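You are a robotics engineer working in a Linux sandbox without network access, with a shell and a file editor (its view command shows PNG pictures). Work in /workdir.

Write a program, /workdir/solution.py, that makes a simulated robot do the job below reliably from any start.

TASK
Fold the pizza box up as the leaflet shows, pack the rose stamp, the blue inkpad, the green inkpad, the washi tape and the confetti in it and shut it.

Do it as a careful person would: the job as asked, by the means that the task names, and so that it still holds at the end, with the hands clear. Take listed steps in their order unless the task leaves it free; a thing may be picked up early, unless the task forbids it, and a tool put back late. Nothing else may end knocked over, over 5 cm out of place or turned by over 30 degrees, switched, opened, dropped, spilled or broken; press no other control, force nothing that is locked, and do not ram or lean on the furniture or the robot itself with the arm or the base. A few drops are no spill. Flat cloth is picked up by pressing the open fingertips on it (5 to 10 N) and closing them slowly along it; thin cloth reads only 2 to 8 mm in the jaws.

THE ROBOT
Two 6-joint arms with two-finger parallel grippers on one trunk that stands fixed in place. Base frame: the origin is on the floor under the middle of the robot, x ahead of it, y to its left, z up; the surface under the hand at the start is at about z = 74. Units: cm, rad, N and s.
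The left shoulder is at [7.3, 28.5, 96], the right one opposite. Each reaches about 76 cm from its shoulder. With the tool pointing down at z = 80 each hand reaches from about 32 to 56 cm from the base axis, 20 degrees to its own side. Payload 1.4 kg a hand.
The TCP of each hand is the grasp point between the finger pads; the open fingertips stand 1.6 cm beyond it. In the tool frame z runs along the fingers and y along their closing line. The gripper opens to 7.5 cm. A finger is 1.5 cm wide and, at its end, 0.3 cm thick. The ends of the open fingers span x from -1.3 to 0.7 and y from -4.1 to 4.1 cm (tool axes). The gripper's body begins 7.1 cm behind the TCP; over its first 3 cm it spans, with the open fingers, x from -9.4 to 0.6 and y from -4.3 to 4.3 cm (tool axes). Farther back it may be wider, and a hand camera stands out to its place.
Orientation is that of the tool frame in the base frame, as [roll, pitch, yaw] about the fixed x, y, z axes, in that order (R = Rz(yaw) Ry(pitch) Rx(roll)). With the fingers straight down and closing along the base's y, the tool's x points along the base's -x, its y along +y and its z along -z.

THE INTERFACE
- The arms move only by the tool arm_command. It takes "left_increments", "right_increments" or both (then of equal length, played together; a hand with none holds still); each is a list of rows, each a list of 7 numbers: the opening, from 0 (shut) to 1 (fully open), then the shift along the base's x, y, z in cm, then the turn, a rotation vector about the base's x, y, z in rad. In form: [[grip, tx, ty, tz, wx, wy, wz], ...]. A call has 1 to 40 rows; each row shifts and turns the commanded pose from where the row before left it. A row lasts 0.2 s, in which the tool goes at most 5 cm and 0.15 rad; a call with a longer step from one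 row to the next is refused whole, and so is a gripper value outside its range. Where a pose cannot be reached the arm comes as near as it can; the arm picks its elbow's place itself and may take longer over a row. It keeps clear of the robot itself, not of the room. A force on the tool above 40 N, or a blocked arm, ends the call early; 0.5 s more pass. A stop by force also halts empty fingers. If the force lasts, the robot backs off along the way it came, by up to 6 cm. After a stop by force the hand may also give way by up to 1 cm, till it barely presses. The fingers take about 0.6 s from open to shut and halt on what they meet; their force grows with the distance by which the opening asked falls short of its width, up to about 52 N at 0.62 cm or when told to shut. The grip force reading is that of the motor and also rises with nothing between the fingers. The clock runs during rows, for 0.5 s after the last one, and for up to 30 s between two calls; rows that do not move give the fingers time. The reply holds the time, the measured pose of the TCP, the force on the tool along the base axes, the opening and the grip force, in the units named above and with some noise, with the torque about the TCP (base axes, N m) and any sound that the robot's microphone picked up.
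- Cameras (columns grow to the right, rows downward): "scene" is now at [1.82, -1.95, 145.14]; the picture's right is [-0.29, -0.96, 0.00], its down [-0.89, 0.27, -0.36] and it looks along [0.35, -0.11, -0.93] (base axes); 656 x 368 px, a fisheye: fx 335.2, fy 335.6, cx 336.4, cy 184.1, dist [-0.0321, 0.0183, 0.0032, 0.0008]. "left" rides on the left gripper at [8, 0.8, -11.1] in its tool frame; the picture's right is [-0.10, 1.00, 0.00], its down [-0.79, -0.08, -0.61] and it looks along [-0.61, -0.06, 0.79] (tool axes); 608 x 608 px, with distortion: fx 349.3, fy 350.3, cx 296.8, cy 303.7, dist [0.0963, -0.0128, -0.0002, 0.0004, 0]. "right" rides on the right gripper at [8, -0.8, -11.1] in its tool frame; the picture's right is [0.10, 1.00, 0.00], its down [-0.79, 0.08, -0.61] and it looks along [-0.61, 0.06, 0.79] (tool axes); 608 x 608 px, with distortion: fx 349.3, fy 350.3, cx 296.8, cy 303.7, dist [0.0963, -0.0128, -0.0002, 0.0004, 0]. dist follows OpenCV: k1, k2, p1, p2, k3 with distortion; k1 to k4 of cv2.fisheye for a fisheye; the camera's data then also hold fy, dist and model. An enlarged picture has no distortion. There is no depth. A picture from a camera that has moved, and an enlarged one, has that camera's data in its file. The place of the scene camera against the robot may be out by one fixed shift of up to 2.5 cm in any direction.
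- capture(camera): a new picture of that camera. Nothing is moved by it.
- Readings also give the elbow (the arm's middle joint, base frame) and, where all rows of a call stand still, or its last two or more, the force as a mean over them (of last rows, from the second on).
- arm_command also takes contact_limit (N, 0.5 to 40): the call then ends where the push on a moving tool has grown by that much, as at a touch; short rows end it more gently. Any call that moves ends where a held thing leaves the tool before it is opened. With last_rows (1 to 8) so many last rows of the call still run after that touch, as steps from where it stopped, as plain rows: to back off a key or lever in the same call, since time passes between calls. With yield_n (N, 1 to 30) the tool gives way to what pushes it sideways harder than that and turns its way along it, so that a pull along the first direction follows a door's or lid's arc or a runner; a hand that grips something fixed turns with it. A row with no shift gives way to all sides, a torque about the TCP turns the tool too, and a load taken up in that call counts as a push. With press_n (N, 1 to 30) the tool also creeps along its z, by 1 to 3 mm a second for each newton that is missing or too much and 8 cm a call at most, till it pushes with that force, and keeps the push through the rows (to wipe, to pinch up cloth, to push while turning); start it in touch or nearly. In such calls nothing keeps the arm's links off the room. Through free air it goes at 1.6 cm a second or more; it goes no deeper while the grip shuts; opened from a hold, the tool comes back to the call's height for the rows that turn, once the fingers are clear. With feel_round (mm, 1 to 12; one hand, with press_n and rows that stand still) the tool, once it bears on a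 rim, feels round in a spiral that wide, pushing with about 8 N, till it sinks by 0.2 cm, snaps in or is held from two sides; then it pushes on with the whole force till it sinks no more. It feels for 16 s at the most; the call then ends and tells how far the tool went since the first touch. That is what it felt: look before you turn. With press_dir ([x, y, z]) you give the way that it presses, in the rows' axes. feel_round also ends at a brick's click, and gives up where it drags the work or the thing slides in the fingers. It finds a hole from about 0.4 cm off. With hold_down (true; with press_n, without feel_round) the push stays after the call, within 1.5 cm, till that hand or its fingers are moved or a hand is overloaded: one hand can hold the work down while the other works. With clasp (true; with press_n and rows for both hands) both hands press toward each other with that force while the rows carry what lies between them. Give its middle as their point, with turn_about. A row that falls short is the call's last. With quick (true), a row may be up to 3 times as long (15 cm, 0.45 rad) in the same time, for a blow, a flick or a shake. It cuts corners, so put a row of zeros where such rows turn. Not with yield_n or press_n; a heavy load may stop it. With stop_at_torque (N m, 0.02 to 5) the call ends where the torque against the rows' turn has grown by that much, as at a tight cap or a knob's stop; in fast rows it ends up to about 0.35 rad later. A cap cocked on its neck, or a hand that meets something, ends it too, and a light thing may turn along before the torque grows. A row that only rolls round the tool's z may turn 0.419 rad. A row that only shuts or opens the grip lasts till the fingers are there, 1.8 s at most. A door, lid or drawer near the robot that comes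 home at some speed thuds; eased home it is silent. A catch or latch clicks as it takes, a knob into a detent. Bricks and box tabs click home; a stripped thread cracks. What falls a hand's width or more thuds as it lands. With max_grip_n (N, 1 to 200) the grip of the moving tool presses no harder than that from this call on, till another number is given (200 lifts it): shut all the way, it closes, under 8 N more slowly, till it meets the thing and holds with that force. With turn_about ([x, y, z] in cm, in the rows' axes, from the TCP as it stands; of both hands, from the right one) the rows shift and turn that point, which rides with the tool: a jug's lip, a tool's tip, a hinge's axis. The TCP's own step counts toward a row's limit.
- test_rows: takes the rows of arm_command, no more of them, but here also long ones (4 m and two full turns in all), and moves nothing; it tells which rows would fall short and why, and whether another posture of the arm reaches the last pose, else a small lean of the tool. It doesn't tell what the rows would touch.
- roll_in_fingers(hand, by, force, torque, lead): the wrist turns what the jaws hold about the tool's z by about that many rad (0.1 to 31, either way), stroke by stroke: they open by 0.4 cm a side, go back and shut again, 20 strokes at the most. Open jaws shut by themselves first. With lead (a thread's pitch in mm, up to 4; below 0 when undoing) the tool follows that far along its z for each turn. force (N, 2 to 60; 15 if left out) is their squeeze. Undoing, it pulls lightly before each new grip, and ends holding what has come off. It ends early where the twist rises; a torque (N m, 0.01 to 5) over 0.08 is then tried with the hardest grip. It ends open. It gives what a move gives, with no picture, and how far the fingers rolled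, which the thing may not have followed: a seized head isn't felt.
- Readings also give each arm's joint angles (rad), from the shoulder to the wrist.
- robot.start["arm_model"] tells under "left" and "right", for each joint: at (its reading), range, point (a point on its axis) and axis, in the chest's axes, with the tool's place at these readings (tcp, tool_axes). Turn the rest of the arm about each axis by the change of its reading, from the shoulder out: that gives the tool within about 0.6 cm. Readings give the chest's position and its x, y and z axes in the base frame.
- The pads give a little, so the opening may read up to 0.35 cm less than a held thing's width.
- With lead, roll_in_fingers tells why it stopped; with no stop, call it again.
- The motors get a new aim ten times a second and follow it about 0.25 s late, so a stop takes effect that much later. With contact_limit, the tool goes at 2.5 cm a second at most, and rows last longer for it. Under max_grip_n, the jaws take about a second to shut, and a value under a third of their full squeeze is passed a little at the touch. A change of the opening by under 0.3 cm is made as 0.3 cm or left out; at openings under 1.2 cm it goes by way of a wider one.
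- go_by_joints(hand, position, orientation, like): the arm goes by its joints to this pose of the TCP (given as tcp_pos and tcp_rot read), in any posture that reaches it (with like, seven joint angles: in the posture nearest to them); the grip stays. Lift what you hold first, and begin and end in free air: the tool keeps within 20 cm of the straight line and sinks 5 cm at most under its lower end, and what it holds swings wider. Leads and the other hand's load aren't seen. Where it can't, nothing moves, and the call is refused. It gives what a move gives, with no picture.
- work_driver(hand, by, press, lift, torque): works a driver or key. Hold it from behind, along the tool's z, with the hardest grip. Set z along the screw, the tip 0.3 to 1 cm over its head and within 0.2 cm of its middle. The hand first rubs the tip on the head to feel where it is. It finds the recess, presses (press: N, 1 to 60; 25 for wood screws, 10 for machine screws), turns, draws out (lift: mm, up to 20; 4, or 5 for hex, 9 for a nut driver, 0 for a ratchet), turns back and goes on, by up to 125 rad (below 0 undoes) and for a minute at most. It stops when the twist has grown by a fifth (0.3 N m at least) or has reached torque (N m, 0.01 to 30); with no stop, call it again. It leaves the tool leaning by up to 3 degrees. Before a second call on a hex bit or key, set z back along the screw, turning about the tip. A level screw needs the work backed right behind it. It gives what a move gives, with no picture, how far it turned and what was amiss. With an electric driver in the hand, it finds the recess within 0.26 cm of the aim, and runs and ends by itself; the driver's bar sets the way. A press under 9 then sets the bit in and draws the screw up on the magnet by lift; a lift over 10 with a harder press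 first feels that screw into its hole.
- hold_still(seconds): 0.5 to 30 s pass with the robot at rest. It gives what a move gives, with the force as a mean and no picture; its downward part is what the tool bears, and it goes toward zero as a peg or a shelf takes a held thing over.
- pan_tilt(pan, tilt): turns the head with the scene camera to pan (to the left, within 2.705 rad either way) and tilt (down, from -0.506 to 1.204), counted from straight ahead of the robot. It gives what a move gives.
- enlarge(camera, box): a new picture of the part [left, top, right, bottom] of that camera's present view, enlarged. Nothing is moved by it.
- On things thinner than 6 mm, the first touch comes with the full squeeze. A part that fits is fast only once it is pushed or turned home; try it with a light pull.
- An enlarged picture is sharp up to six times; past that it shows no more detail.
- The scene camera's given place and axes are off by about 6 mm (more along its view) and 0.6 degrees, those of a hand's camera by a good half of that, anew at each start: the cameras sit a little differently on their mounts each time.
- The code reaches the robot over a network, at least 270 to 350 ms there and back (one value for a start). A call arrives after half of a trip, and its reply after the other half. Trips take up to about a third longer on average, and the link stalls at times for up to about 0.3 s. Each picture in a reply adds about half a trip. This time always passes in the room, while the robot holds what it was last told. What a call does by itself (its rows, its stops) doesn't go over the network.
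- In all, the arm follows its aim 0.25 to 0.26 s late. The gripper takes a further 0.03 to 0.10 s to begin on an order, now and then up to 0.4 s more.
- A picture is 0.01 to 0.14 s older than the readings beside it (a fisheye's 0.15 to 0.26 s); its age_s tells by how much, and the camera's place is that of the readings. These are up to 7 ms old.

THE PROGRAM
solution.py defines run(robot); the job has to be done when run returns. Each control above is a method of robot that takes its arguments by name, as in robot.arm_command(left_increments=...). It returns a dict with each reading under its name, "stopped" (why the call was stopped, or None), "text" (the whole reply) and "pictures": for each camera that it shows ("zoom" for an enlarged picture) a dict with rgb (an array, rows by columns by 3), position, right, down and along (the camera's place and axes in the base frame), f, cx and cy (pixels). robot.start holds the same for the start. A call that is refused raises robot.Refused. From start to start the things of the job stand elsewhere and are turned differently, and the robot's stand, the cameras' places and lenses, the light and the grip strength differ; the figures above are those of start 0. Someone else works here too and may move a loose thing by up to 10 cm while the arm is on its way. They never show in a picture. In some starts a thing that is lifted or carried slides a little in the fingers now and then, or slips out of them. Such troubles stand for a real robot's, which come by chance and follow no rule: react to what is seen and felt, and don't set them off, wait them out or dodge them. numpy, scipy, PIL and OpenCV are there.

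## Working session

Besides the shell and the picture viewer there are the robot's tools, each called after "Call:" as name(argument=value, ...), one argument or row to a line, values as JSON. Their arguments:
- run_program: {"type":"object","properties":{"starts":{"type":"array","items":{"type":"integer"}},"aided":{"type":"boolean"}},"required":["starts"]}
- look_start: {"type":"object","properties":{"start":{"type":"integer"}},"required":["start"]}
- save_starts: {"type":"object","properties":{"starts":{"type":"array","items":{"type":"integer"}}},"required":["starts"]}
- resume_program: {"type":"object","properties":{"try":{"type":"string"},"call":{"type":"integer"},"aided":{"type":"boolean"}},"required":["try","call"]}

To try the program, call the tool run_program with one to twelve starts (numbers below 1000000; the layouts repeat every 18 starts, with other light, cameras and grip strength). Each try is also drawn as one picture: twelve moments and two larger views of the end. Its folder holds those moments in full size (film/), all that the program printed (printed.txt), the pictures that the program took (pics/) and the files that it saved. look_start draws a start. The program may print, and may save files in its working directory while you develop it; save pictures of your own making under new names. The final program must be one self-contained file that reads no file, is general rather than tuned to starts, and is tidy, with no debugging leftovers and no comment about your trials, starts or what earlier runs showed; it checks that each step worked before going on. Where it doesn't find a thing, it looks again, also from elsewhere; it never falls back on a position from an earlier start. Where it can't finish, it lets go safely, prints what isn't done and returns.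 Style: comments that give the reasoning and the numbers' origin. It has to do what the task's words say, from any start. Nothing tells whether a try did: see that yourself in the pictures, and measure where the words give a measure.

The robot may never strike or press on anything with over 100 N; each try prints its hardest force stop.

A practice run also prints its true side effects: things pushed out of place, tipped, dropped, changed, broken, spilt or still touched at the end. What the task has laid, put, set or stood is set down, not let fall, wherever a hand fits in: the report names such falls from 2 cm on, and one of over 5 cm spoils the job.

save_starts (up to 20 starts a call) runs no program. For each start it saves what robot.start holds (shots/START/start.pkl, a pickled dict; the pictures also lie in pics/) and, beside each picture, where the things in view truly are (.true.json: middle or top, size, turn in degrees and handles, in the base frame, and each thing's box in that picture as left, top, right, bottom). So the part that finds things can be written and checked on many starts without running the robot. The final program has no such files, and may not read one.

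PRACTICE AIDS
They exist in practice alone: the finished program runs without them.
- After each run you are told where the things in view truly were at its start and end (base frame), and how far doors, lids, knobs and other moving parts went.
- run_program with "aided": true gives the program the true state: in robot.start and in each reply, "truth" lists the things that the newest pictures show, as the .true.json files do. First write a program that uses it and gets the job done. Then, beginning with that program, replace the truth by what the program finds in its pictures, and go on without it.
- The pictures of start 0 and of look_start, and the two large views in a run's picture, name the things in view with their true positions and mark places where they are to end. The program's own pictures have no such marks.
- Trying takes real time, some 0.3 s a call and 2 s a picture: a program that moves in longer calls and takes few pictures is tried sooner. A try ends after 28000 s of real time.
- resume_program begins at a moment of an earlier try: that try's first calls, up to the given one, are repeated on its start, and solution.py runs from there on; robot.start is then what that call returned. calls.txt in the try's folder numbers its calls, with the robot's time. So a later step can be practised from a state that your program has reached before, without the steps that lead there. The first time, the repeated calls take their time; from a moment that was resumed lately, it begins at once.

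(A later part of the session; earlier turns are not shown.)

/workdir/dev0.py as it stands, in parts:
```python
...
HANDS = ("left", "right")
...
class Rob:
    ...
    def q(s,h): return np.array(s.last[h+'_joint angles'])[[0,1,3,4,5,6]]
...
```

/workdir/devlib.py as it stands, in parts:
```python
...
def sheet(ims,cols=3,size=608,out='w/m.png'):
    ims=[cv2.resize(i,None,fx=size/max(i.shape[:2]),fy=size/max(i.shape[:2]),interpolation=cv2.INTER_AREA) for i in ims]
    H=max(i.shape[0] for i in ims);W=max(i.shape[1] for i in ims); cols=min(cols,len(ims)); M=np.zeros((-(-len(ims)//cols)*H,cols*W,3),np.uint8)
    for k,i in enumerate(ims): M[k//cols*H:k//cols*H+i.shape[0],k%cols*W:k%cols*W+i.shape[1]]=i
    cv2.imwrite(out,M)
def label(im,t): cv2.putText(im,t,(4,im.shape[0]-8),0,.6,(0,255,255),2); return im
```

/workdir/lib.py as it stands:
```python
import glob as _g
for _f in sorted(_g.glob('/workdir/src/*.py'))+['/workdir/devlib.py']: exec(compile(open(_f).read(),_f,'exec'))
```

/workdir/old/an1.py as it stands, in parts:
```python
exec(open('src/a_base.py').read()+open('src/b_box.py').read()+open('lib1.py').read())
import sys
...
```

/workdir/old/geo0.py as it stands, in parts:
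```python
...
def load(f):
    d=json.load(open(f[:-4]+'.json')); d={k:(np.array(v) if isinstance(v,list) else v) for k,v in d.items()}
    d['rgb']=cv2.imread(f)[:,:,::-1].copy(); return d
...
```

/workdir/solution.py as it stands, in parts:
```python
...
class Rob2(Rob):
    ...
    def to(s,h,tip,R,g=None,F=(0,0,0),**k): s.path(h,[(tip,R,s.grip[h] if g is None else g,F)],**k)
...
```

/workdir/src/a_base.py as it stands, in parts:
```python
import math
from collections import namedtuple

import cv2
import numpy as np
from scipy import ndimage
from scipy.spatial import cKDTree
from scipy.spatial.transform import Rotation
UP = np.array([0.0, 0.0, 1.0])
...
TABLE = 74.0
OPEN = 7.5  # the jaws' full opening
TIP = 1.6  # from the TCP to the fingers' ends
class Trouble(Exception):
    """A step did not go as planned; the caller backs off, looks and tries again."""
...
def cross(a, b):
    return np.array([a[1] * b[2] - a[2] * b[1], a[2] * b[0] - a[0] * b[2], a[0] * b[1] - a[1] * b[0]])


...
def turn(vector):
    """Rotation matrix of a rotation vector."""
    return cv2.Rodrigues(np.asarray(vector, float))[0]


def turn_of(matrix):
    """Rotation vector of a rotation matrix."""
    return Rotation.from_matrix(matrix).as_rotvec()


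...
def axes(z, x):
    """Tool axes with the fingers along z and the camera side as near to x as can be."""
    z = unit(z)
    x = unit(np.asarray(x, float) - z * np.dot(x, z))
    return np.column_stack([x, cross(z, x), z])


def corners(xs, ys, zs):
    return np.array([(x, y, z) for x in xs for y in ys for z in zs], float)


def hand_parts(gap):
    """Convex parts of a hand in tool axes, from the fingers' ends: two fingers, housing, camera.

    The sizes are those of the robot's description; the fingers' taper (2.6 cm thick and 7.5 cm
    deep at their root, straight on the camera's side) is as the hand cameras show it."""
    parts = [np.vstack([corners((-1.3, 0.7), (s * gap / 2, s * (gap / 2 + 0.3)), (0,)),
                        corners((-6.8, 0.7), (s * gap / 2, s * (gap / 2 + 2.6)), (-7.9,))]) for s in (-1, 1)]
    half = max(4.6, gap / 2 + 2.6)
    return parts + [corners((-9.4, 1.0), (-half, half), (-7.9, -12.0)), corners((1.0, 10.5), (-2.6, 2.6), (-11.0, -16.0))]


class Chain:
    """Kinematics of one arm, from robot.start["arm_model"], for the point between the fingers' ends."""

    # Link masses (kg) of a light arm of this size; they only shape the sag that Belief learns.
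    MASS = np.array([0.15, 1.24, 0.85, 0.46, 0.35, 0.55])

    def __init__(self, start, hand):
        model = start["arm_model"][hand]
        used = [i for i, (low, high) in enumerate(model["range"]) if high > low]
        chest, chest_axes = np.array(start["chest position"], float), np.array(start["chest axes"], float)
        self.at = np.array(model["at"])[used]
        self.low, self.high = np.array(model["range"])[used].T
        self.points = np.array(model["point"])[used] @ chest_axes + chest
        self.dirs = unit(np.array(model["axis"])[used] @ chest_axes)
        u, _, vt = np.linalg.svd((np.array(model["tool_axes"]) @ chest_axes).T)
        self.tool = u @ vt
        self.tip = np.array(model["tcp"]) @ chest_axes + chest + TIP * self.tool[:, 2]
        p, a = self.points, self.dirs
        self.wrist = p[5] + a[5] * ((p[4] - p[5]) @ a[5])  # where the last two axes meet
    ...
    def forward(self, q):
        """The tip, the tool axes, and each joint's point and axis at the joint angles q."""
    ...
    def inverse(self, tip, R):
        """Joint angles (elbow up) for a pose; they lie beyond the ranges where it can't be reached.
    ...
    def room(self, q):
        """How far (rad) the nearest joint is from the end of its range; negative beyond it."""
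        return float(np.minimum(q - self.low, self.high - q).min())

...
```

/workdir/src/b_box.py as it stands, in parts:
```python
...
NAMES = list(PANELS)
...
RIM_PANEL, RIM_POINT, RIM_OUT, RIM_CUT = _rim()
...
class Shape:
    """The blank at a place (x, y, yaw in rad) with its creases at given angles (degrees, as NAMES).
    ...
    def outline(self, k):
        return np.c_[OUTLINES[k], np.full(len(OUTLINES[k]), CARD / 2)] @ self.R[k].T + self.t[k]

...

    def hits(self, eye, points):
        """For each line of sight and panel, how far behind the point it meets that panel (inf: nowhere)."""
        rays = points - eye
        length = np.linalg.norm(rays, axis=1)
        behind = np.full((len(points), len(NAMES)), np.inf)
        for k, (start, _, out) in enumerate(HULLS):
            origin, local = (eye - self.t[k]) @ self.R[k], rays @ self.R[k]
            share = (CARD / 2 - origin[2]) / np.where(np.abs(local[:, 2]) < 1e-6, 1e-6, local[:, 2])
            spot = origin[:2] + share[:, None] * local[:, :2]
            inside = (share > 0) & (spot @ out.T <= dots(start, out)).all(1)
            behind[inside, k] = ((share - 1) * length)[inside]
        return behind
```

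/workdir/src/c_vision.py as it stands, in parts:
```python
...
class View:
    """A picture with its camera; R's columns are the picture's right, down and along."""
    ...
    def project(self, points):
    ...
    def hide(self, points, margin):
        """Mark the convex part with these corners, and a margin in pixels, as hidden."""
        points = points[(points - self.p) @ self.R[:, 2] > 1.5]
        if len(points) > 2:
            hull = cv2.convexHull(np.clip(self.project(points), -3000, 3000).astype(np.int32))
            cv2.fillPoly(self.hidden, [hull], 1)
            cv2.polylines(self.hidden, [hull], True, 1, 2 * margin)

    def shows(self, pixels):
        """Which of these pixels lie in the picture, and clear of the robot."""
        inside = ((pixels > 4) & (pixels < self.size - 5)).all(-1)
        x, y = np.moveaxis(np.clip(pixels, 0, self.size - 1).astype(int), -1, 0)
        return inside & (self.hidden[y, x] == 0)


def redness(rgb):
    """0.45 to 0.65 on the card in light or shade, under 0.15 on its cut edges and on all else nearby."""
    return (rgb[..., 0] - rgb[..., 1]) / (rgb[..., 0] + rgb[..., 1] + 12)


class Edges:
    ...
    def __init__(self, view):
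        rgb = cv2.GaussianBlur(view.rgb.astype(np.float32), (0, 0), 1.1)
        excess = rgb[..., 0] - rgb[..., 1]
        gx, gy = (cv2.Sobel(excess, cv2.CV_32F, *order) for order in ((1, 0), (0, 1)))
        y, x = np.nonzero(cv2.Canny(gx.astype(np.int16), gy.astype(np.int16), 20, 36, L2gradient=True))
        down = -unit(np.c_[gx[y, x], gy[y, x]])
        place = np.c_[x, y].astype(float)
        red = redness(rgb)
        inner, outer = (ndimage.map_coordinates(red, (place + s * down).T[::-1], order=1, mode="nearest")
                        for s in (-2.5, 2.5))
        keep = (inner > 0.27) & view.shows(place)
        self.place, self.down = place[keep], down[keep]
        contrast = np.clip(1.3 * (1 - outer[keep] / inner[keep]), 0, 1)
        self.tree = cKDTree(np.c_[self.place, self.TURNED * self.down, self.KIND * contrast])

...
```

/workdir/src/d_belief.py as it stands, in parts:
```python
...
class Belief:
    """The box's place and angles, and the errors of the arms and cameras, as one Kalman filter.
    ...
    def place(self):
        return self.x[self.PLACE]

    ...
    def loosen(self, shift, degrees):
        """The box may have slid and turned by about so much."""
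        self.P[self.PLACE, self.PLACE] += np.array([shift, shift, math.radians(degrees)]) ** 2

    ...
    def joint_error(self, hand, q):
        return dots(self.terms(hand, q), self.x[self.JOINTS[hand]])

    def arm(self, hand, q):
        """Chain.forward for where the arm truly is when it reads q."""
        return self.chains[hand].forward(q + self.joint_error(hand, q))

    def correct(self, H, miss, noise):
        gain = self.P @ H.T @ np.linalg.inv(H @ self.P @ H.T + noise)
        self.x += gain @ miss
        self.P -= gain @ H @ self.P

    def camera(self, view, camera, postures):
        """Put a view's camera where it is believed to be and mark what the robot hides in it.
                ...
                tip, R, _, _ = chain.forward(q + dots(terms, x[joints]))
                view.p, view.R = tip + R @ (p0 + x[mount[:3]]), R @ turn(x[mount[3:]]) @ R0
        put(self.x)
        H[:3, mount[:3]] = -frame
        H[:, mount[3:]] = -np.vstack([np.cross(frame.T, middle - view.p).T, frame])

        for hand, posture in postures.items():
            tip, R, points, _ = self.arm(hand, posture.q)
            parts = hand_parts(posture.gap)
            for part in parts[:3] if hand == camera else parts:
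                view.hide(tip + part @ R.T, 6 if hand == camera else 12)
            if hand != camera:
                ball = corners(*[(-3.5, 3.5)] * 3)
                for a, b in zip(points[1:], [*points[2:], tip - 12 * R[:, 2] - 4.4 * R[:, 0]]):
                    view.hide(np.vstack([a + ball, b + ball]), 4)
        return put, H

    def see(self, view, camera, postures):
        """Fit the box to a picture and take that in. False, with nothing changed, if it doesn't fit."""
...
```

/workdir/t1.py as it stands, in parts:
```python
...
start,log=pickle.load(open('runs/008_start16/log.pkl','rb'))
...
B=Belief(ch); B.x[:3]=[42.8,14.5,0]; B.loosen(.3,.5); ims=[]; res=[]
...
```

View /workdir/w/m.png

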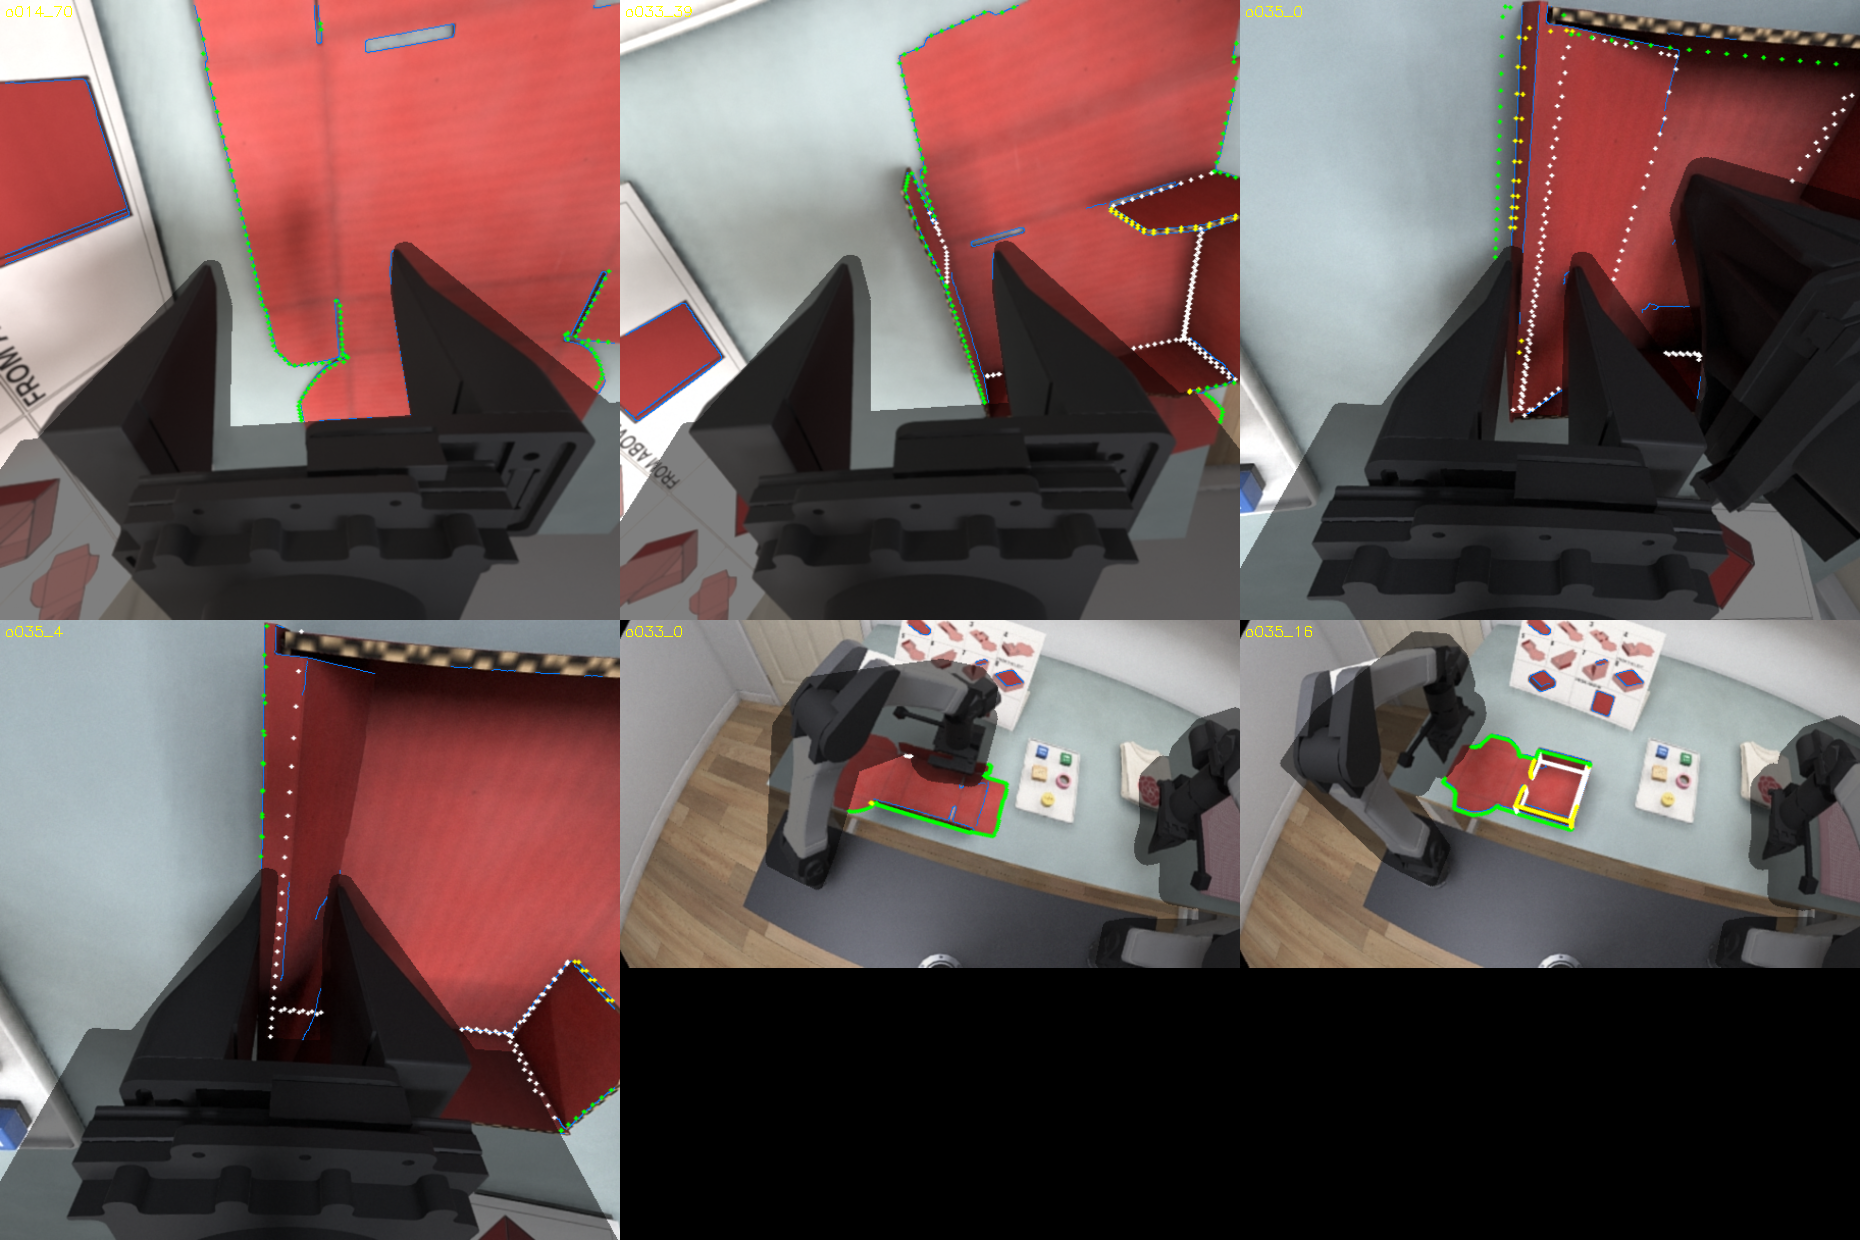

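```bash
cd /workdir; cat > t2.py <<'E'
from lib import *
ims=[]
for st in (0,1,2,3,4,9):
    s=pickle.load(open(f'shots/{st}/start.pkl','rb'))
    for h in HANDS:
        v=View(s['pictures'][h]); R=Rotation.from_euler('xyz',s[h+'_tcp_rot']).as_matrix(); tip=np.array(s[h+'_tcp_pos'])+1.6*R[:,2]; g=s[h+'_finger_gap']
        for sg in (-1,1):
            P=np.array([[.7,sg*g/2,0],[.7,sg*(g/2+.3),0],[-1.3,sg*g/2,0],[.7,sg*g/2,-3],[.7,sg*g/2,-1.5]]); q=v.project(tip+P@R.T); c=q[0].round().astype(int)
            crop=cv2.resize(v.rgb[c[1]-20:c[1]+55,c[0]-30:c[0]+30,::-1],None,fx=4,fy=4,interpolation=cv2.INTER_CUBIC)
            for p in q: cv2.circle(crop,tuple(((p-c+[30,20]+.5)*4).astype(int).tolist()),3,(0,255,0),-1)
            ims.append(crop)
sheet(ims,8,300)
E
python3 t2.py
```

```text
(no output)
```

View /workdir/w/m.png

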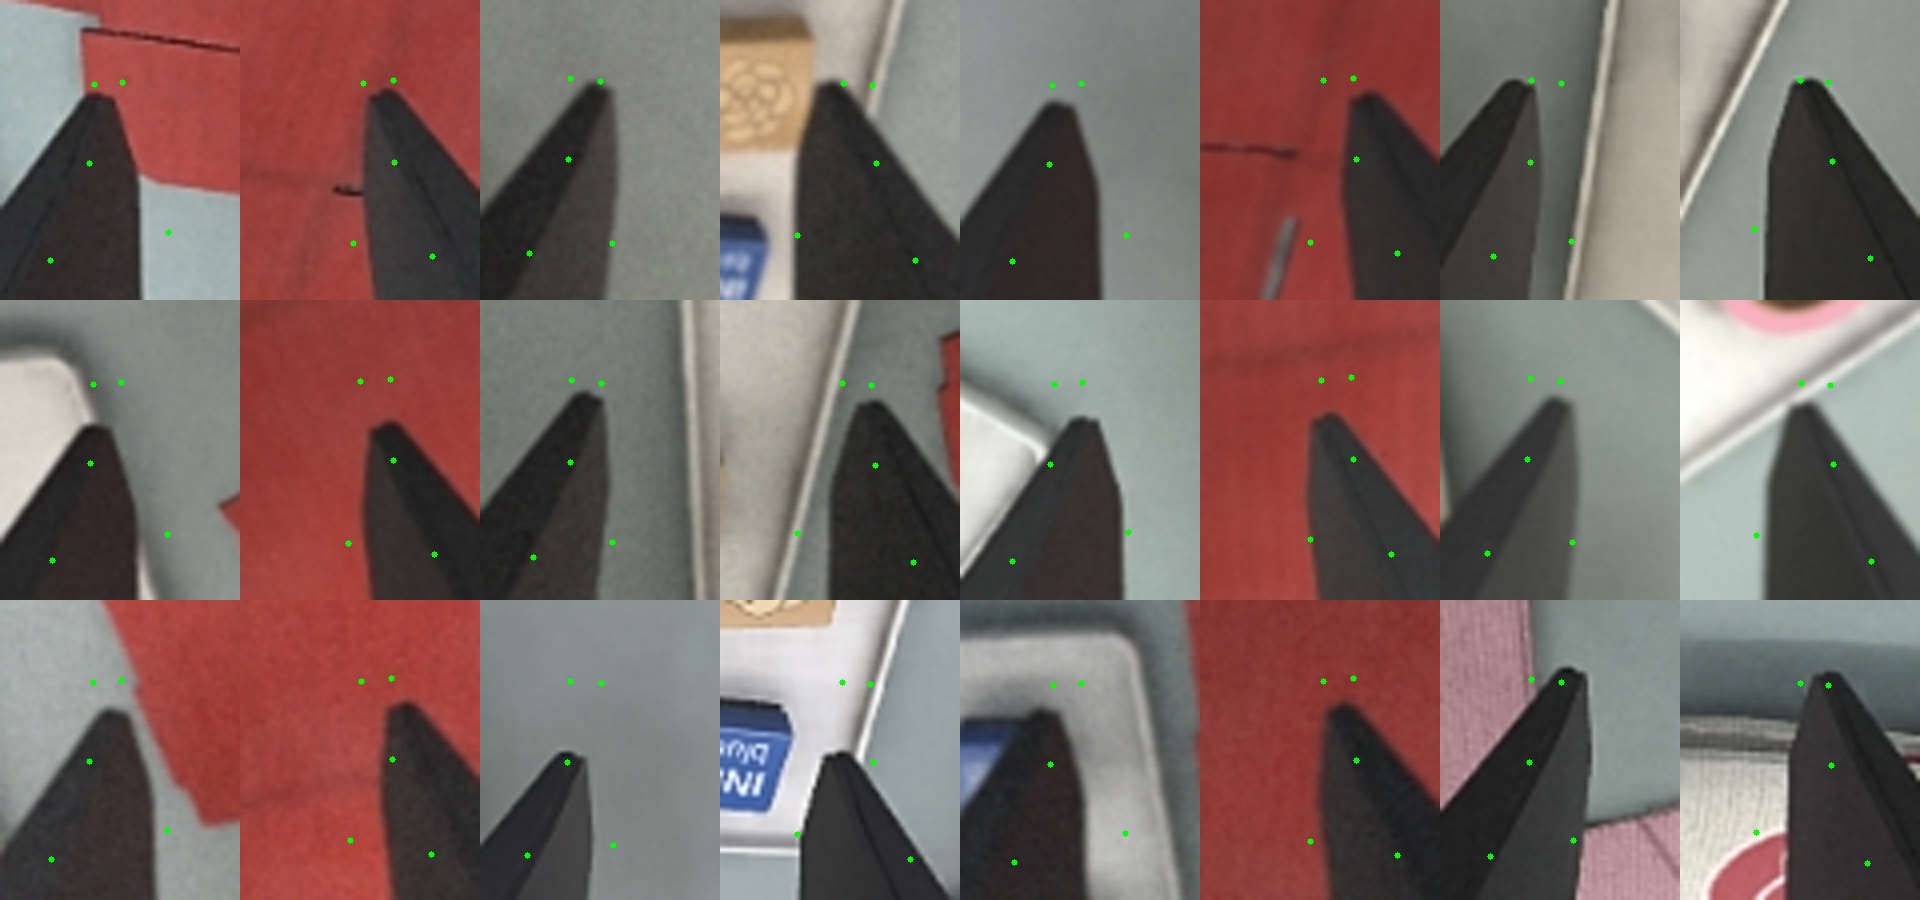

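```bash
cd /workdir; cat >> src/c_vision.py <<'E'
def finger_end(view, guess):
    """The pixel of a finger's end near a guess, or None unless it stands dark against a light ground."""
    x, y = np.round(guess).astype(int) - (30, 30)
    light = cv2.GaussianBlur(view.rgb[y:y + 75, x:x + 61].max(2).astype(np.float32), (0, 0), 0.7)
    light = cv2.resize(light, None, fx=4, fy=4, interpolation=cv2.INTER_LINEAR)
    finger, ground = np.percentile(light[-60:], 20), np.percentile(light[:120], 15)
    if ground < finger + 35:
        return None
    labels, _ = ndimage.label(light < (finger + ground) / 2)
    dark = labels == np.bincount(labels[-1], minlength=2)[1:].argmax() + 1
    top = dark.any(1).argmax()
    if top == 0 or not 20 < dark[top + 16].sum() < 56:  # 4 pixels down it is about 9 wide
        return None
    return np.array([x + np.nonzero(dark[top:top + 16])[1].mean() / 4, y + top / 4]) - 0.375


E
cat > t2.py <<'E'
from lib import *
O=[]
for st in range(18):
    s=pickle.load(open(f'shots/{st}/start.pkl','rb'))
    for h in HANDS:
        v=View(s['pictures'][h]); R=Rotation.from_euler('xyz',s[h+'_tcp_rot']).as_matrix(); tip=np.array(s[h+'_tcp_pos'])+1.6*R[:,2]; g=s[h+'_finger_gap']
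        q=v.project(tip+np.array([[.4,sg*(g/2+.15),0] for sg in (-1,1)])@R.T); m=[finger_end(v,p) for p in q]
        if m[0] is None or m[1] is None: print(st,h,m); continue
        d=np.array(m)-q; O.append(np.r_[h=='left',d.mean(0),d[1]-d[0]])
O=np.array(O)
for l in (1,0): print(O[O[:,0]==l].mean(0),O[O[:,0]==l].std(0),(O[:,0]==l).sum())
E
python3 t2.py
```

```text
3 right [None, array([387.01, 267.62])]
9 left [None, array([395.84, 254.38])]
[ 1.   -0.67 -3.58  5.11 -0.61] [0.   4.61 5.01 4.46 0.87] 17
[ 0.    1.47 -1.05  2.95  0.66] [0.   5.79 5.88 5.1  0.89] 17
```

```bash
cd /workdir; python3 - <<'E'
s=open('src/a_base.py').read()
i=s.index('def hand_parts'); j=s.index('class Chain')
s=s[:i]+'''def hand_parts(gap):
    """Convex parts of a hand in tool axes, from the fingers' ends: two fingers, housing, wrist, camera.

    The sizes are those of the robot's description; the fingers' taper (2.6 cm thick and 7.5 cm
    deep at their root, straight on the camera's side) is as the hand cameras show it."""
    parts = [np.vstack([corners((-0.7, 0.5), (s * gap / 2, s * (gap / 2 + 0.3)), (0,)),
                        corners((-6.8, 0.7), (s * gap / 2, s * (gap / 2 + 2.6)), (-7.9,))]) for s in (-1, 1)]
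    half = max(4.6, gap / 2 + 2.6)
    return parts + [corners((-9.4, 1.0), (-half, half), (-7.9, -12.0)), corners((-8.0, -0.5), (-3.5, 3.5), (-12.0, -23.0)),
                    corners((1.0, 10.5), (-2.2, 2.2), (-11.5, -15.5))]


@lru_cache(maxsize=None)
def hand_faces(gap):
    return [ConvexHull(part).equations for part in hand_parts(gap)]


def clearance(tip, R, gap, points):
    """About how far a hand is from the nearest of these points; negative if one is inside it."""
    local = (points - tip) @ R
    return min((local @ faces[:, :3].T + faces[:, 3]).max(1).min() for faces in hand_faces(round(gap * 2) / 2))


def hand_points(tip, R, gap):
    """Points on a hand's parts: their corners and the thirds between them."""
    return tip + np.vstack([((2 * part[:, None] + part) / 3).reshape(-1, 3) for part in hand_parts(gap)]) @ R.T


'''+s[j:]
s=s.replace('from collections import namedtuple\n','from collections import namedtuple\nfrom functools import lru_cache\n').replace('import cKDTree','import ConvexHull, cKDTree')
open('src/a_base.py','w').write(s)

s=open('src/b_box.py').read()
s=s.replace('''    def hits(self, eye''','''    def points(self):
        """Points all over the card: the rim, and the rim drawn in toward each panel's middle."""
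        rim = self.rim()[0]
        middles = np.array([self.outline(k).mean(0) for k in range(len(NAMES))])[RIM_PANEL]
        return np.vstack([rim[::2], ((rim + middles) / 2)[::4]])

    def hits(self, eye''')
open('src/b_box.py','w').write(s)

s=open('src/c_vision.py').read()
s=s.replace('''        gx, gy = (cv2.Sobel(excess, cv2.CV_32F, *order) for order in ((1, 0), (0, 1)))
''','''        level = (cv2.dilate(excess, np.ones((7, 7))).clip(0) + 40) / 150  # steps in the shade count as much
        gx, gy = (cv2.Sobel(excess, cv2.CV_32F, *order) / level for order in ((1, 0), (0, 1)))
''')
s+='''CELL = 0.4  # cm a pixel of the map of the table
MAP_X, MAP_Y = np.arange(8, 84, CELL), np.arange(-60, 80, CELL)


def cells(points):
    """Column and row of the map for places on the table."""
    return (np.asarray(points)[..., 1::-1] - (MAP_Y[0], MAP_X[0])) / CELL


def from_above(view, height=0.0):
    """The picture laid flat on a level at this height over the table, and where it shows anything."""
    pixels = view.project(np.stack(np.broadcast_arrays(MAP_X[:, None], MAP_Y, TABLE + height), -1))
    flat = cv2.remap(view.rgb, pixels.astype(np.float32), None, cv2.INTER_LINEAR)
    return flat.astype(np.float32), view.shows(pixels)


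def search_box(view, place, angles, yaws):
    """The place where the box's silhouette covers most red and has least of it round it."""
    flat, shown = from_above(view)
    reach = int(40 / CELL)
    red = np.pad(np.where(redness(flat) > 0.28, 1, -1) * shown, reach).astype(np.float32)
    best = -np.inf, None
    for yaw in yaws:
        shape = Shape((place[0], place[1], yaw), angles)
        stamp = np.zeros((2 * reach + 1,) * 2, np.float32)
        for k in range(len(NAMES)):
            rays = shape.outline(k) - view.p
            shadow = view.p + rays * (TABLE - view.p[2]) / rays[:, 2:]
            cv2.fillPoly(stamp, [np.round(cells(shadow) - cells(place) + reach).astype(np.int32)], 1)
        stamp = 2 * stamp - cv2.dilate(stamp, np.ones((9, 9)))
        score = cv2.matchTemplate(red, stamp, cv2.TM_CCORR)
        row, column = np.unravel_index(score.argmax(), score.shape)
        best = max(best, (score.max(), (MAP_X[row], MAP_Y[column], yaw)), key=lambda found: found[0])
    return best[1]


'''
open('src/c_vision.py','w').write(s)

s=open('src/d_belief.py').read()
s=s.replace('''    def correct(self, H, miss, noise):
        gain = self.P @ H.T @ np.linalg.inv(H @ self.P @ H.T + noise)
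        self.x += gain @ miss
        self.P -= gain @ H @ self.P
''','''    def put_box(self, place):
        """Forget where the box was; it is now about here."""
        self.x[self.PLACE] = place
        self.P[self.PLACE] = self.P[:, self.PLACE] = 0
        self.loosen(1.5, 4)

    def see_fingers(self, view, hand, posture):
        """Find how a hand's camera truly sits from where the open fingers' ends show. False if they don't."""
        tip, R, _, _ = self.chains[hand].forward(posture.q)
        ends = tip + corners((0.5,), (-posture.gap / 2 - 0.22, posture.gap / 2 + 0.22), (0,)) @ R.T
        mount = self.MOUNT[hand]

        def pixels(error):
            return view.project(view.p + (ends - view.p - R @ error[:3]) @ turn(R @ error[3:]))

        guess = pixels(self.x[mount])
        found = [finger_end(view, pixel) for pixel in guess]
        if any(pixel is None for pixel in found) or np.abs(found - guess).max() > 25:
            return False
        H = np.zeros((4, len(self.x)))
        H[:, mount] = np.column_stack([(pixels(self.x[mount] + 1e-3 * e) - guess).ravel() * 1e3 for e in np.eye(6)])
        gain = self.P @ H.T @ np.linalg.inv(H @ self.P @ H.T + np.eye(4))
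        self.x += gain @ (found - guess).ravel()
        self.P -= gain @ H @ self.P
        return True
''')
s=s.replace('''            parts = hand_parts(posture.gap)
            for part in parts[:3] if hand == camera else parts:
                view.hide(tip + part @ R.T, 6 if hand == camera else 12)
            if hand != camera:
                ball = corners(*[(-3.5, 3.5)] * 3)
                for a, b in zip(points[1:], [*points[2:], tip - 12 * R[:, 2] - 4.4 * R[:, 0]]):
                    view.hide(np.vstack([a + ball, b + ball]), 4)
''','''            parts = hand_parts(posture.gap)
            for part in parts[:3] if hand == camera else parts:
                view.hide(tip + part @ R.T, 8)
            if hand != camera:
                ball = corners(*[(-3.2, 3.2)] * 3)
                for a, b in zip(points[1:5], points[2:]):
                    view.hide(np.vstack([a + ball, b + ball]), 4)
''')
open('src/d_belief.py','w').write(s)
E
cat > src/e_arms.py <<'E'
# ---------------------------------------------------------------- moving the arms

# Where the middle of the fingers' ends is to be, with the force (N) and moment (N cm) to give there.
Pose = namedtuple("Pose", "tip R gap force moment", defaults=(np.zeros(3), np.zeros(3)))
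Posture = namedtuple("Posture", "q gap")

# The robot's own platform ends 16 cm ahead, 12 to 15 cm over the table; the arms stand on it.
BODY = np.vstack([corners((8, 12, 16), np.arange(-42, 43, 2), (86, 89)),
                  corners((6, 11), (-35, -30, -25, 25, 30, 35), (92, 96, 100))])


def raised(pose, height):
    """The same pose, higher up and with no push."""
    return Pose(pose.tip + height * UP, pose.R, pose.gap)


def other(hand):
    return HANDS[1 - HANDS.index(hand)]


class Arms:
    """Moves the hands to true poses. The joints are springs, so a push is asked for by aiming past it."""

    STIFFNESS = np.array([80.0, 80.0, 80.0, 10.0, 10.0, 10.0])  # N m a rad, from pressing on the table
    FRICTION = np.array([2.3, 6.0, 3.5, 4.0, 4.0, 4.5]) * 1e-3  # rad that each joint trails its aim

    def __init__(self, robot):
        self.robot = robot
        self.chains = {hand: Chain(robot.start, hand) for hand in HANDS}
        self.belief = Belief(self.chains)
        self.heard = ""
        self.posture = {}
        self.read(robot.start)
        self.gap = {hand: min(OPEN, self.posture[hand].gap) for hand in HANDS}
        self.bias = {hand: np.zeros(6) for hand in HANDS}
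        self.aim, self.sent, self.slip = {}, {}, {}
        self.start_over()

    def read(self, reply):
        self.reply = reply
        for hand in HANDS:
            R = Rotation.from_euler("xyz", reply[hand + "_tcp_rot"]).as_matrix()
            q = self.chains[hand].inverse(np.array(reply[hand + "_tcp_pos"]) + TIP * R[:, 2], R)
            self.posture[hand] = Posture(q, reply[hand + "_finger_gap"])
        self.heard += "".join(line for line in reply["text"].splitlines() if line.startswith("heard"))

    def start_over(self):
        """At the start and after a stop, the commanded pose is the measured one."""
        for hand in HANDS:
            self.aim[hand] = self.sent[hand] = self.posture[hand].q
            self.slip[hand] = np.zeros(6)

    def pose(self, hand):
        tip, R, _, _ = self.belief.arm(hand, self.posture[hand].q)
        return Pose(tip, R, self.gap[hand])

    def trim(self, hand):
        """With the hand at rest in free air, take out part of its lag; all of it, if that is no mere friction."""
        lag = self.aim[hand] - self.posture[hand].q
        self.bias[hand] = self.bias[hand] + np.where(np.abs(lag) > 0.025, 0.8, 0.3) * lag

    def joints(self, hand, pose):
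        """The joint angles to aim at for a true pose and push."""
        chain = self.chains[hand]
        true = chain.inverse(pose.tip, pose.R)
        q = true - self.belief.joint_error(hand, true - self.belief.joint_error(hand, true))
        _, _, points, dirs = chain.forward(true)
        torque = (np.cross(dirs, pose.tip - points) @ pose.force + dirs @ pose.moment) / 100
        return q + torque * (1 / self.STIFFNESS + Belief.SAG)

    def ease(self, hand, poses):
        """How comfortably the hand takes all these poses: the least room (rad) in a joint's range,
        with 10 cm between the hand and the robot's body counting as one rad."""
        least = np.inf
        for pose in poses:
            least = min(least, self.chains[hand].room(self.joints(hand, pose)),
                        (clearance(pose.tip, pose.R, pose.gap, BODY) - 1) / 10)
            if least < -0.3:
                break
        return least

    def choose(self, hand, options, poses_for, enough=0.08):
        """The first option whose poses the hand takes with ease, or else the one that comes nearest."""
        tried = []
        for option in options:
            tried.append((self.ease(hand, poses_for(option)), option))
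            if tried[-1][0] > enough:
                break
        return max(tried, key=lambda pair: pair[0])[1]

    def between(self, hand, q0, q1, step):
        """Postures from q0 to q1 that keep a row to this many cm and under the 0.15 rad allowed."""
        count = 1
        while True:
            qs = q0 + (q1 - q0) * np.linspace(0, 1, count + 1)[:, None]
            poses = [self.chains[hand].forward(q)[:2] for q in qs]
            worst = max(max(np.linalg.norm(b[0] - a[0]) / step, np.linalg.norm(turn_of(b[1] @ a[1].T)) / 0.125)
                        for a, b in zip(poses, poses[1:]))
            if worst <= 1:
                return qs[1:]
            count = max(count + 1, int(count * worst))

    def track(self, hand, poses, step, start=None):
        """Postures, one a row, through these poses. A pose a little out of reach is come near to."""
        chain = self.chains[hand]
        track = [start or Posture(self.aim[hand], self.gap[hand])]
        for pose in poses:
            q = self.joints(hand, pose)
            if chain.room(q) < -0.15:
                raise Trouble(f"the {hand} hand can't reach {np.round(pose.tip, 1)}")
            qs = self.between(hand, track[-1].q, np.clip(q, chain.low + 0.03, chain.high - 0.03), step)
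            track += map(Posture, qs, np.linspace(track[-1].gap, pose.gap, len(qs) + 1)[1:])
        return track[1:]

    def play(self, tracks, hold=0, squeeze=None):
        """Run one track a hand, then stand for some rows. Each joint is aimed ahead by its friction."""
        count = max(map(len, tracks.values())) + hold
        rows = {hand: [] for hand in tracks}
        for hand, track in tracks.items():
            chain = self.chains[hand]
            tip, R, _, _ = chain.forward(self.sent[hand])
            for q, gap in track + track[-1:] * (count - len(track)):
                self.slip[hand] = np.clip(self.slip[hand] + (q - self.aim[hand]) / 0.005, -1, 1)
                ahead = q + self.slip[hand] * self.FRICTION
                sent = np.clip(ahead + self.bias[hand], chain.low + 0.01, chain.high - 0.01)
                tip1, R1, _, _ = chain.forward(sent)
                shift, spin = tip1 - tip - TIP * (R1[:, 2] - R[:, 2]), turn_of(R1 @ R.T)
                share = 1 / max(1, np.linalg.norm(shift) / 4.9, np.linalg.norm(spin) / 0.148)
                if share < 1:  # a new trim can make a row too long; the next row catches up
                    sent = self.sent[hand] + 0.97 * share * (sent - self.sent[hand])
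                    tip1, R1, _, _ = chain.forward(sent)
                    shift, spin = tip1 - tip - TIP * (R1[:, 2] - R[:, 2]), turn_of(R1 @ R.T)
                rows[hand].append([float(x) for x in (np.clip(gap / OPEN, 0, 1), *shift, *spin)])
                self.aim[hand], self.sent[hand], self.gap[hand], tip, R = q, sent, gap, tip1, R1
        options = {} if squeeze is None else {"max_grip_n": squeeze}
        for i in range(0, count, 40):
            try:
                self.read(self.robot.arm_command(**{h + "_increments": r[i:i + 40] for h, r in rows.items()}, **options))
                stop = self.reply["stopped"] or ("out of reach" if "out of reach" in self.reply["text"] else None)
            except self.robot.Refused as refusal:
                stop = refusal
            if stop:
                self.start_over()
                raise Trouble(f"stopped: {stop}")

    def move(self, hand, *poses, step=4.0, hold=0, squeeze=None):
        self.play({hand: self.track(hand, poses, step)}, hold, squeeze)

    def grip(self, hand, gap, squeeze, hold=4):
        """Work the jaws alone; they take about a second under a set squeeze."""
        self.play({hand: [Posture(self.aim[hand], gap)]}, hold, squeeze)
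        return self.posture[hand].gap

    def route(self, hand, goal, things):
        """A track to a pose that keeps clear of these points, the table, the body and the other hand.

        It is the straight one in the joints if that will do, else one that rises or draws back
        first and comes down or in at the end. Nearness at either end can't be helped."""
        here = self.pose(hand)
        partner = self.pose(other(hand))
        points = np.vstack([things, BODY, hand_points(*partner[:3])])

        def space(tip, R, gap):
            return min(clearance(tip, R, gap, points), hand_points(tip, R, gap)[:, 2].min() - TABLE)

        def ways(pose):
            return [[]] + [[Pose(pose.tip + length * way, pose.R, pose.gap)] for length in (4, 8, 13)
                           for way in (UP, -pose.R[:, 2])]

        ends = [(pose.tip, space(*pose[:3])) for pose in (here, goal)]
        vias = [a + b for a in ways(here) for b in ways(goal)]
        vias.sort(key=lambda via: sum(np.linalg.norm(b.tip - a.tip) for a, b in zip([here] + via, via + [goal])))
        home = self.lookout(hand, here.gap)
        vias += [a + [home] + b for a in ways(here)[3:] for b in ways(goal)[3:]]
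        best = -np.inf, None
        for via in vias:
            if via and self.ease(hand, via) < 0:
                continue
            track = self.track(hand, via + [goal], 4.2)
            margin = np.inf
            for q, gap in track:
                tip, R, _, _ = self.belief.arm(hand, q)
                wanted = min(2.0, *(near - 0.3 + 0.15 * np.linalg.norm(tip - end) for end, near in ends))
                margin = min(margin, space(tip, R, gap) - wanted)
                if margin < best[0]:
                    break
            best = max(best, (margin, track), key=lambda pair: pair[0])
            if margin >= 0:
                break
        return best[1]

    @staticmethod
    def lookout(hand, gap):
        """A pose high up in front of the arm, from which everything else can be reached."""
        s = 1 if hand == "left" else -1
        return Pose(np.array([34.0, 26.0 * s, 99.0]), axes((0.35, 0, -1), (-1, 0, 0)), gap)

    @staticmethod
    def parking(hand):
        """A pose out to the side, where the arm hides nothing of the work from the head's camera."""
        s = 1 if hand == "left" else -1
        return Pose(np.array([24.0, 50.0 * s, 98.0]), axes((0.15, 0.15 * s, -1), (-0.7, -0.7 * s, 0)), OPEN)


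E
cat > src/f_eyes.py <<'E'
# ---------------------------------------------------------------- looking

class Eyes(Arms):
    """Takes pictures and keeps the belief in step with them."""

    def __init__(self, robot):
        super().__init__(robot)
        self.fingers_seen = dict.fromkeys(HANDS, 0)
        self.clutter = np.empty((0, 3))  # points on the tray and what lies on the table
        self.head = None  # the head's camera, as a view of the whole table

    def things(self):
        return np.vstack([self.belief.shape().points(), self.clutter])

    def travel(self, hand, pose, squeeze=None):
        self.play({hand: self.route(hand, pose, self.things())}, squeeze=squeeze)

    def park(self, *hands):
        self.play({hand: self.route(hand, self.parking(hand), self.things()) for hand in hands}, squeeze=40)

    def picture(self, camera):
        view = View(self.robot.capture(camera=camera)["pictures"][camera])
        if camera in HANDS and self.fingers_seen[camera] < 3 and self.posture[camera].gap > 7:
            self.fingers_seen[camera] += self.belief.see_fingers(view, camera, self.posture[camera])
        return view

    def close_up(self, points):
        """An enlarged picture of these points from the head's camera."""
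        pixels = self.head.project(points)
        low, high = np.maximum(pixels.min(0) - 15, 0), np.minimum(pixels.max(0) + 15, self.head.size - 1)
        if (high - low).min() < 20:
            raise Trouble("that lies outside the head camera's view")
        return View(self.robot.enlarge(camera="scene", box=[int(x) for x in (*low, *high)])["pictures"]["zoom"])

    def overview(self):
        """The whole table from the head."""
        self.head = self.picture("scene")
        self.belief.camera(self.head, "scene", self.posture)
        return self.head

    def see_from_head(self):
        return self.belief.see(self.close_up(self.belief.shape().points()), "scene", self.posture)

    def find_box(self, swing=50):
        """Search the whole table for the box, turned by up to so many degrees from what is believed."""
        belief = self.belief
        yaws = belief.place[2] + np.radians(np.arange(-swing, swing + 1, 5))
        before = belief.x.copy(), belief.P.copy()
        belief.put_box(search_box(self.overview(), belief.place, belief.angles, yaws))
        if self.see_from_head():
            belief.x[2] = (belief.x[2] + math.pi) % (2 * math.pi) - math.pi
            return True
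        belief.x, belief.P = before
        return False


E
cat > x1.py <<'E'
def run(robot):
    j=Eyes(robot); j.belief.put_box([40,15,0]); j.park(*HANDS)
    j.read(robot.pan_tilt(pan=0.15,tilt=1.1)); j.read(robot.hold_still(seconds=.5))
    ok=j.find_box(180); B=j.belief
    print(ok,np.round(B.fit),B.place*[1,1,57.3],B.x[3:6])
    z=robot.enlarge(camera='scene',box=[int(x) for x in np.r_[j.head.project([62,6,75]),j.head.project([26,-34,75])].clip(0,[655,367,655,367])])
    pickle.dump(dict(start={k:v for k,v in robot.start.items() if k!='pictures'},head=j.head.__dict__,x=B.x,P=B.P,zoom=z['pictures']['zoom'],truth=z['truth']+robot.start['truth'],post={h:tuple(p) for h,p in j.posture.items()}),open('sv.pkl','wb'))
E
cat > mk.sh <<'E'
#!/bin/bash
# mk.sh [dev files...]
cat src/*.py > solution.py
if [ -n "$1" ]; then cat devlib.py "$@" >> solution.py; fi
E
./mk.sh x1.py; python3 t1.py 008 009 014 033 | tail -22
```

```text
009 27 left True [18. 24.] 0.04s [-0.12 -0.76  0.05] {}
009 29 left True [26. 28.] 0.04s [-0.19  0.14  0.62] {}
009 34 left True [26. 29.] 0.04s [-0.59  0.14  0.57] {}
014 2 left True [81. 85.] 0.04s [-0.02  0.3  -0.1 ] {}
014 12 left True [79. 84.] 0.04s [-0.12  0.29  0.09] {}
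014 21 left True [64. 69.] 0.09s [-0.14  0.33  0.22] {}
014 30 left True [90. 95.] 0.11s [0.12 0.23 0.43] {}
014 38 left True [34. 44.] 0.08s [ 0.3  -0.92 -0.21] {'sideL': (-4.0, 8.2)}
014 42 left True [80. 86.] 0.09s [ 0.81  0.11 -0.73] {'sideL': (3.0, 7.7)}
014 52 left True [82. 88.] 0.04s [ 0.8   0.03 -0.63] {}
014 61 left True [75. 83.] 0.08s [ 0.08  0.16 -0.37] {'sideR': (-8.1, 4.1)}
014 70 left True [69. 85.] 0.09s [-0.4   0.06 -0.86] {'sideR': (-10.6, 3.9)}
014 79 left True [19. 33.] 0.09s [-0.55  0.94  0.37] {'sideR': (12.6, 3.4)}
014 86 left True [23. 27.] 0.09s [0.45 0.14 0.14] {}
033 0 scene True [142. 182.] 0.19s [ 0.26  0.25 -0.26] {'earBR': (7.4, 3.3), 'earFR': (-5.2, 2.3), 'sideL': (-12.2, 0.8)}
033 6 left True [ 95. 109.] 0.14s [ 0.39  0.31 -0.35] {'front': (3.3, 2.0), 'earFR': (-3.2, 12.0)}
033 14 left True [ 87. 112.] 0.09s [0.25 0.25 0.3 ] {}
033 26 left True [80. 85.] 0.10s [-0.3   0.43  0.83] {}
033 39 left True [106. 138.] 0.26s [ 0.66 -0.2  -0.14] {'earBR': (-2.7, 12.0)}
033 48 scene True [147. 262.] 0.20s [ 0.87 -0.06 -0.6 ] {'earFR': (-5.6, 12.0)}
033 53 right True [105. 122.] 0.11s [ 0.57  0.04 -0.6 ] {}
033 62 right True [108. 149.] 0.14s [ 0.3  -0.17  0.37] {'front': (-4.1, 1.5)}bash: ./mk.sh: Permission denied
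```

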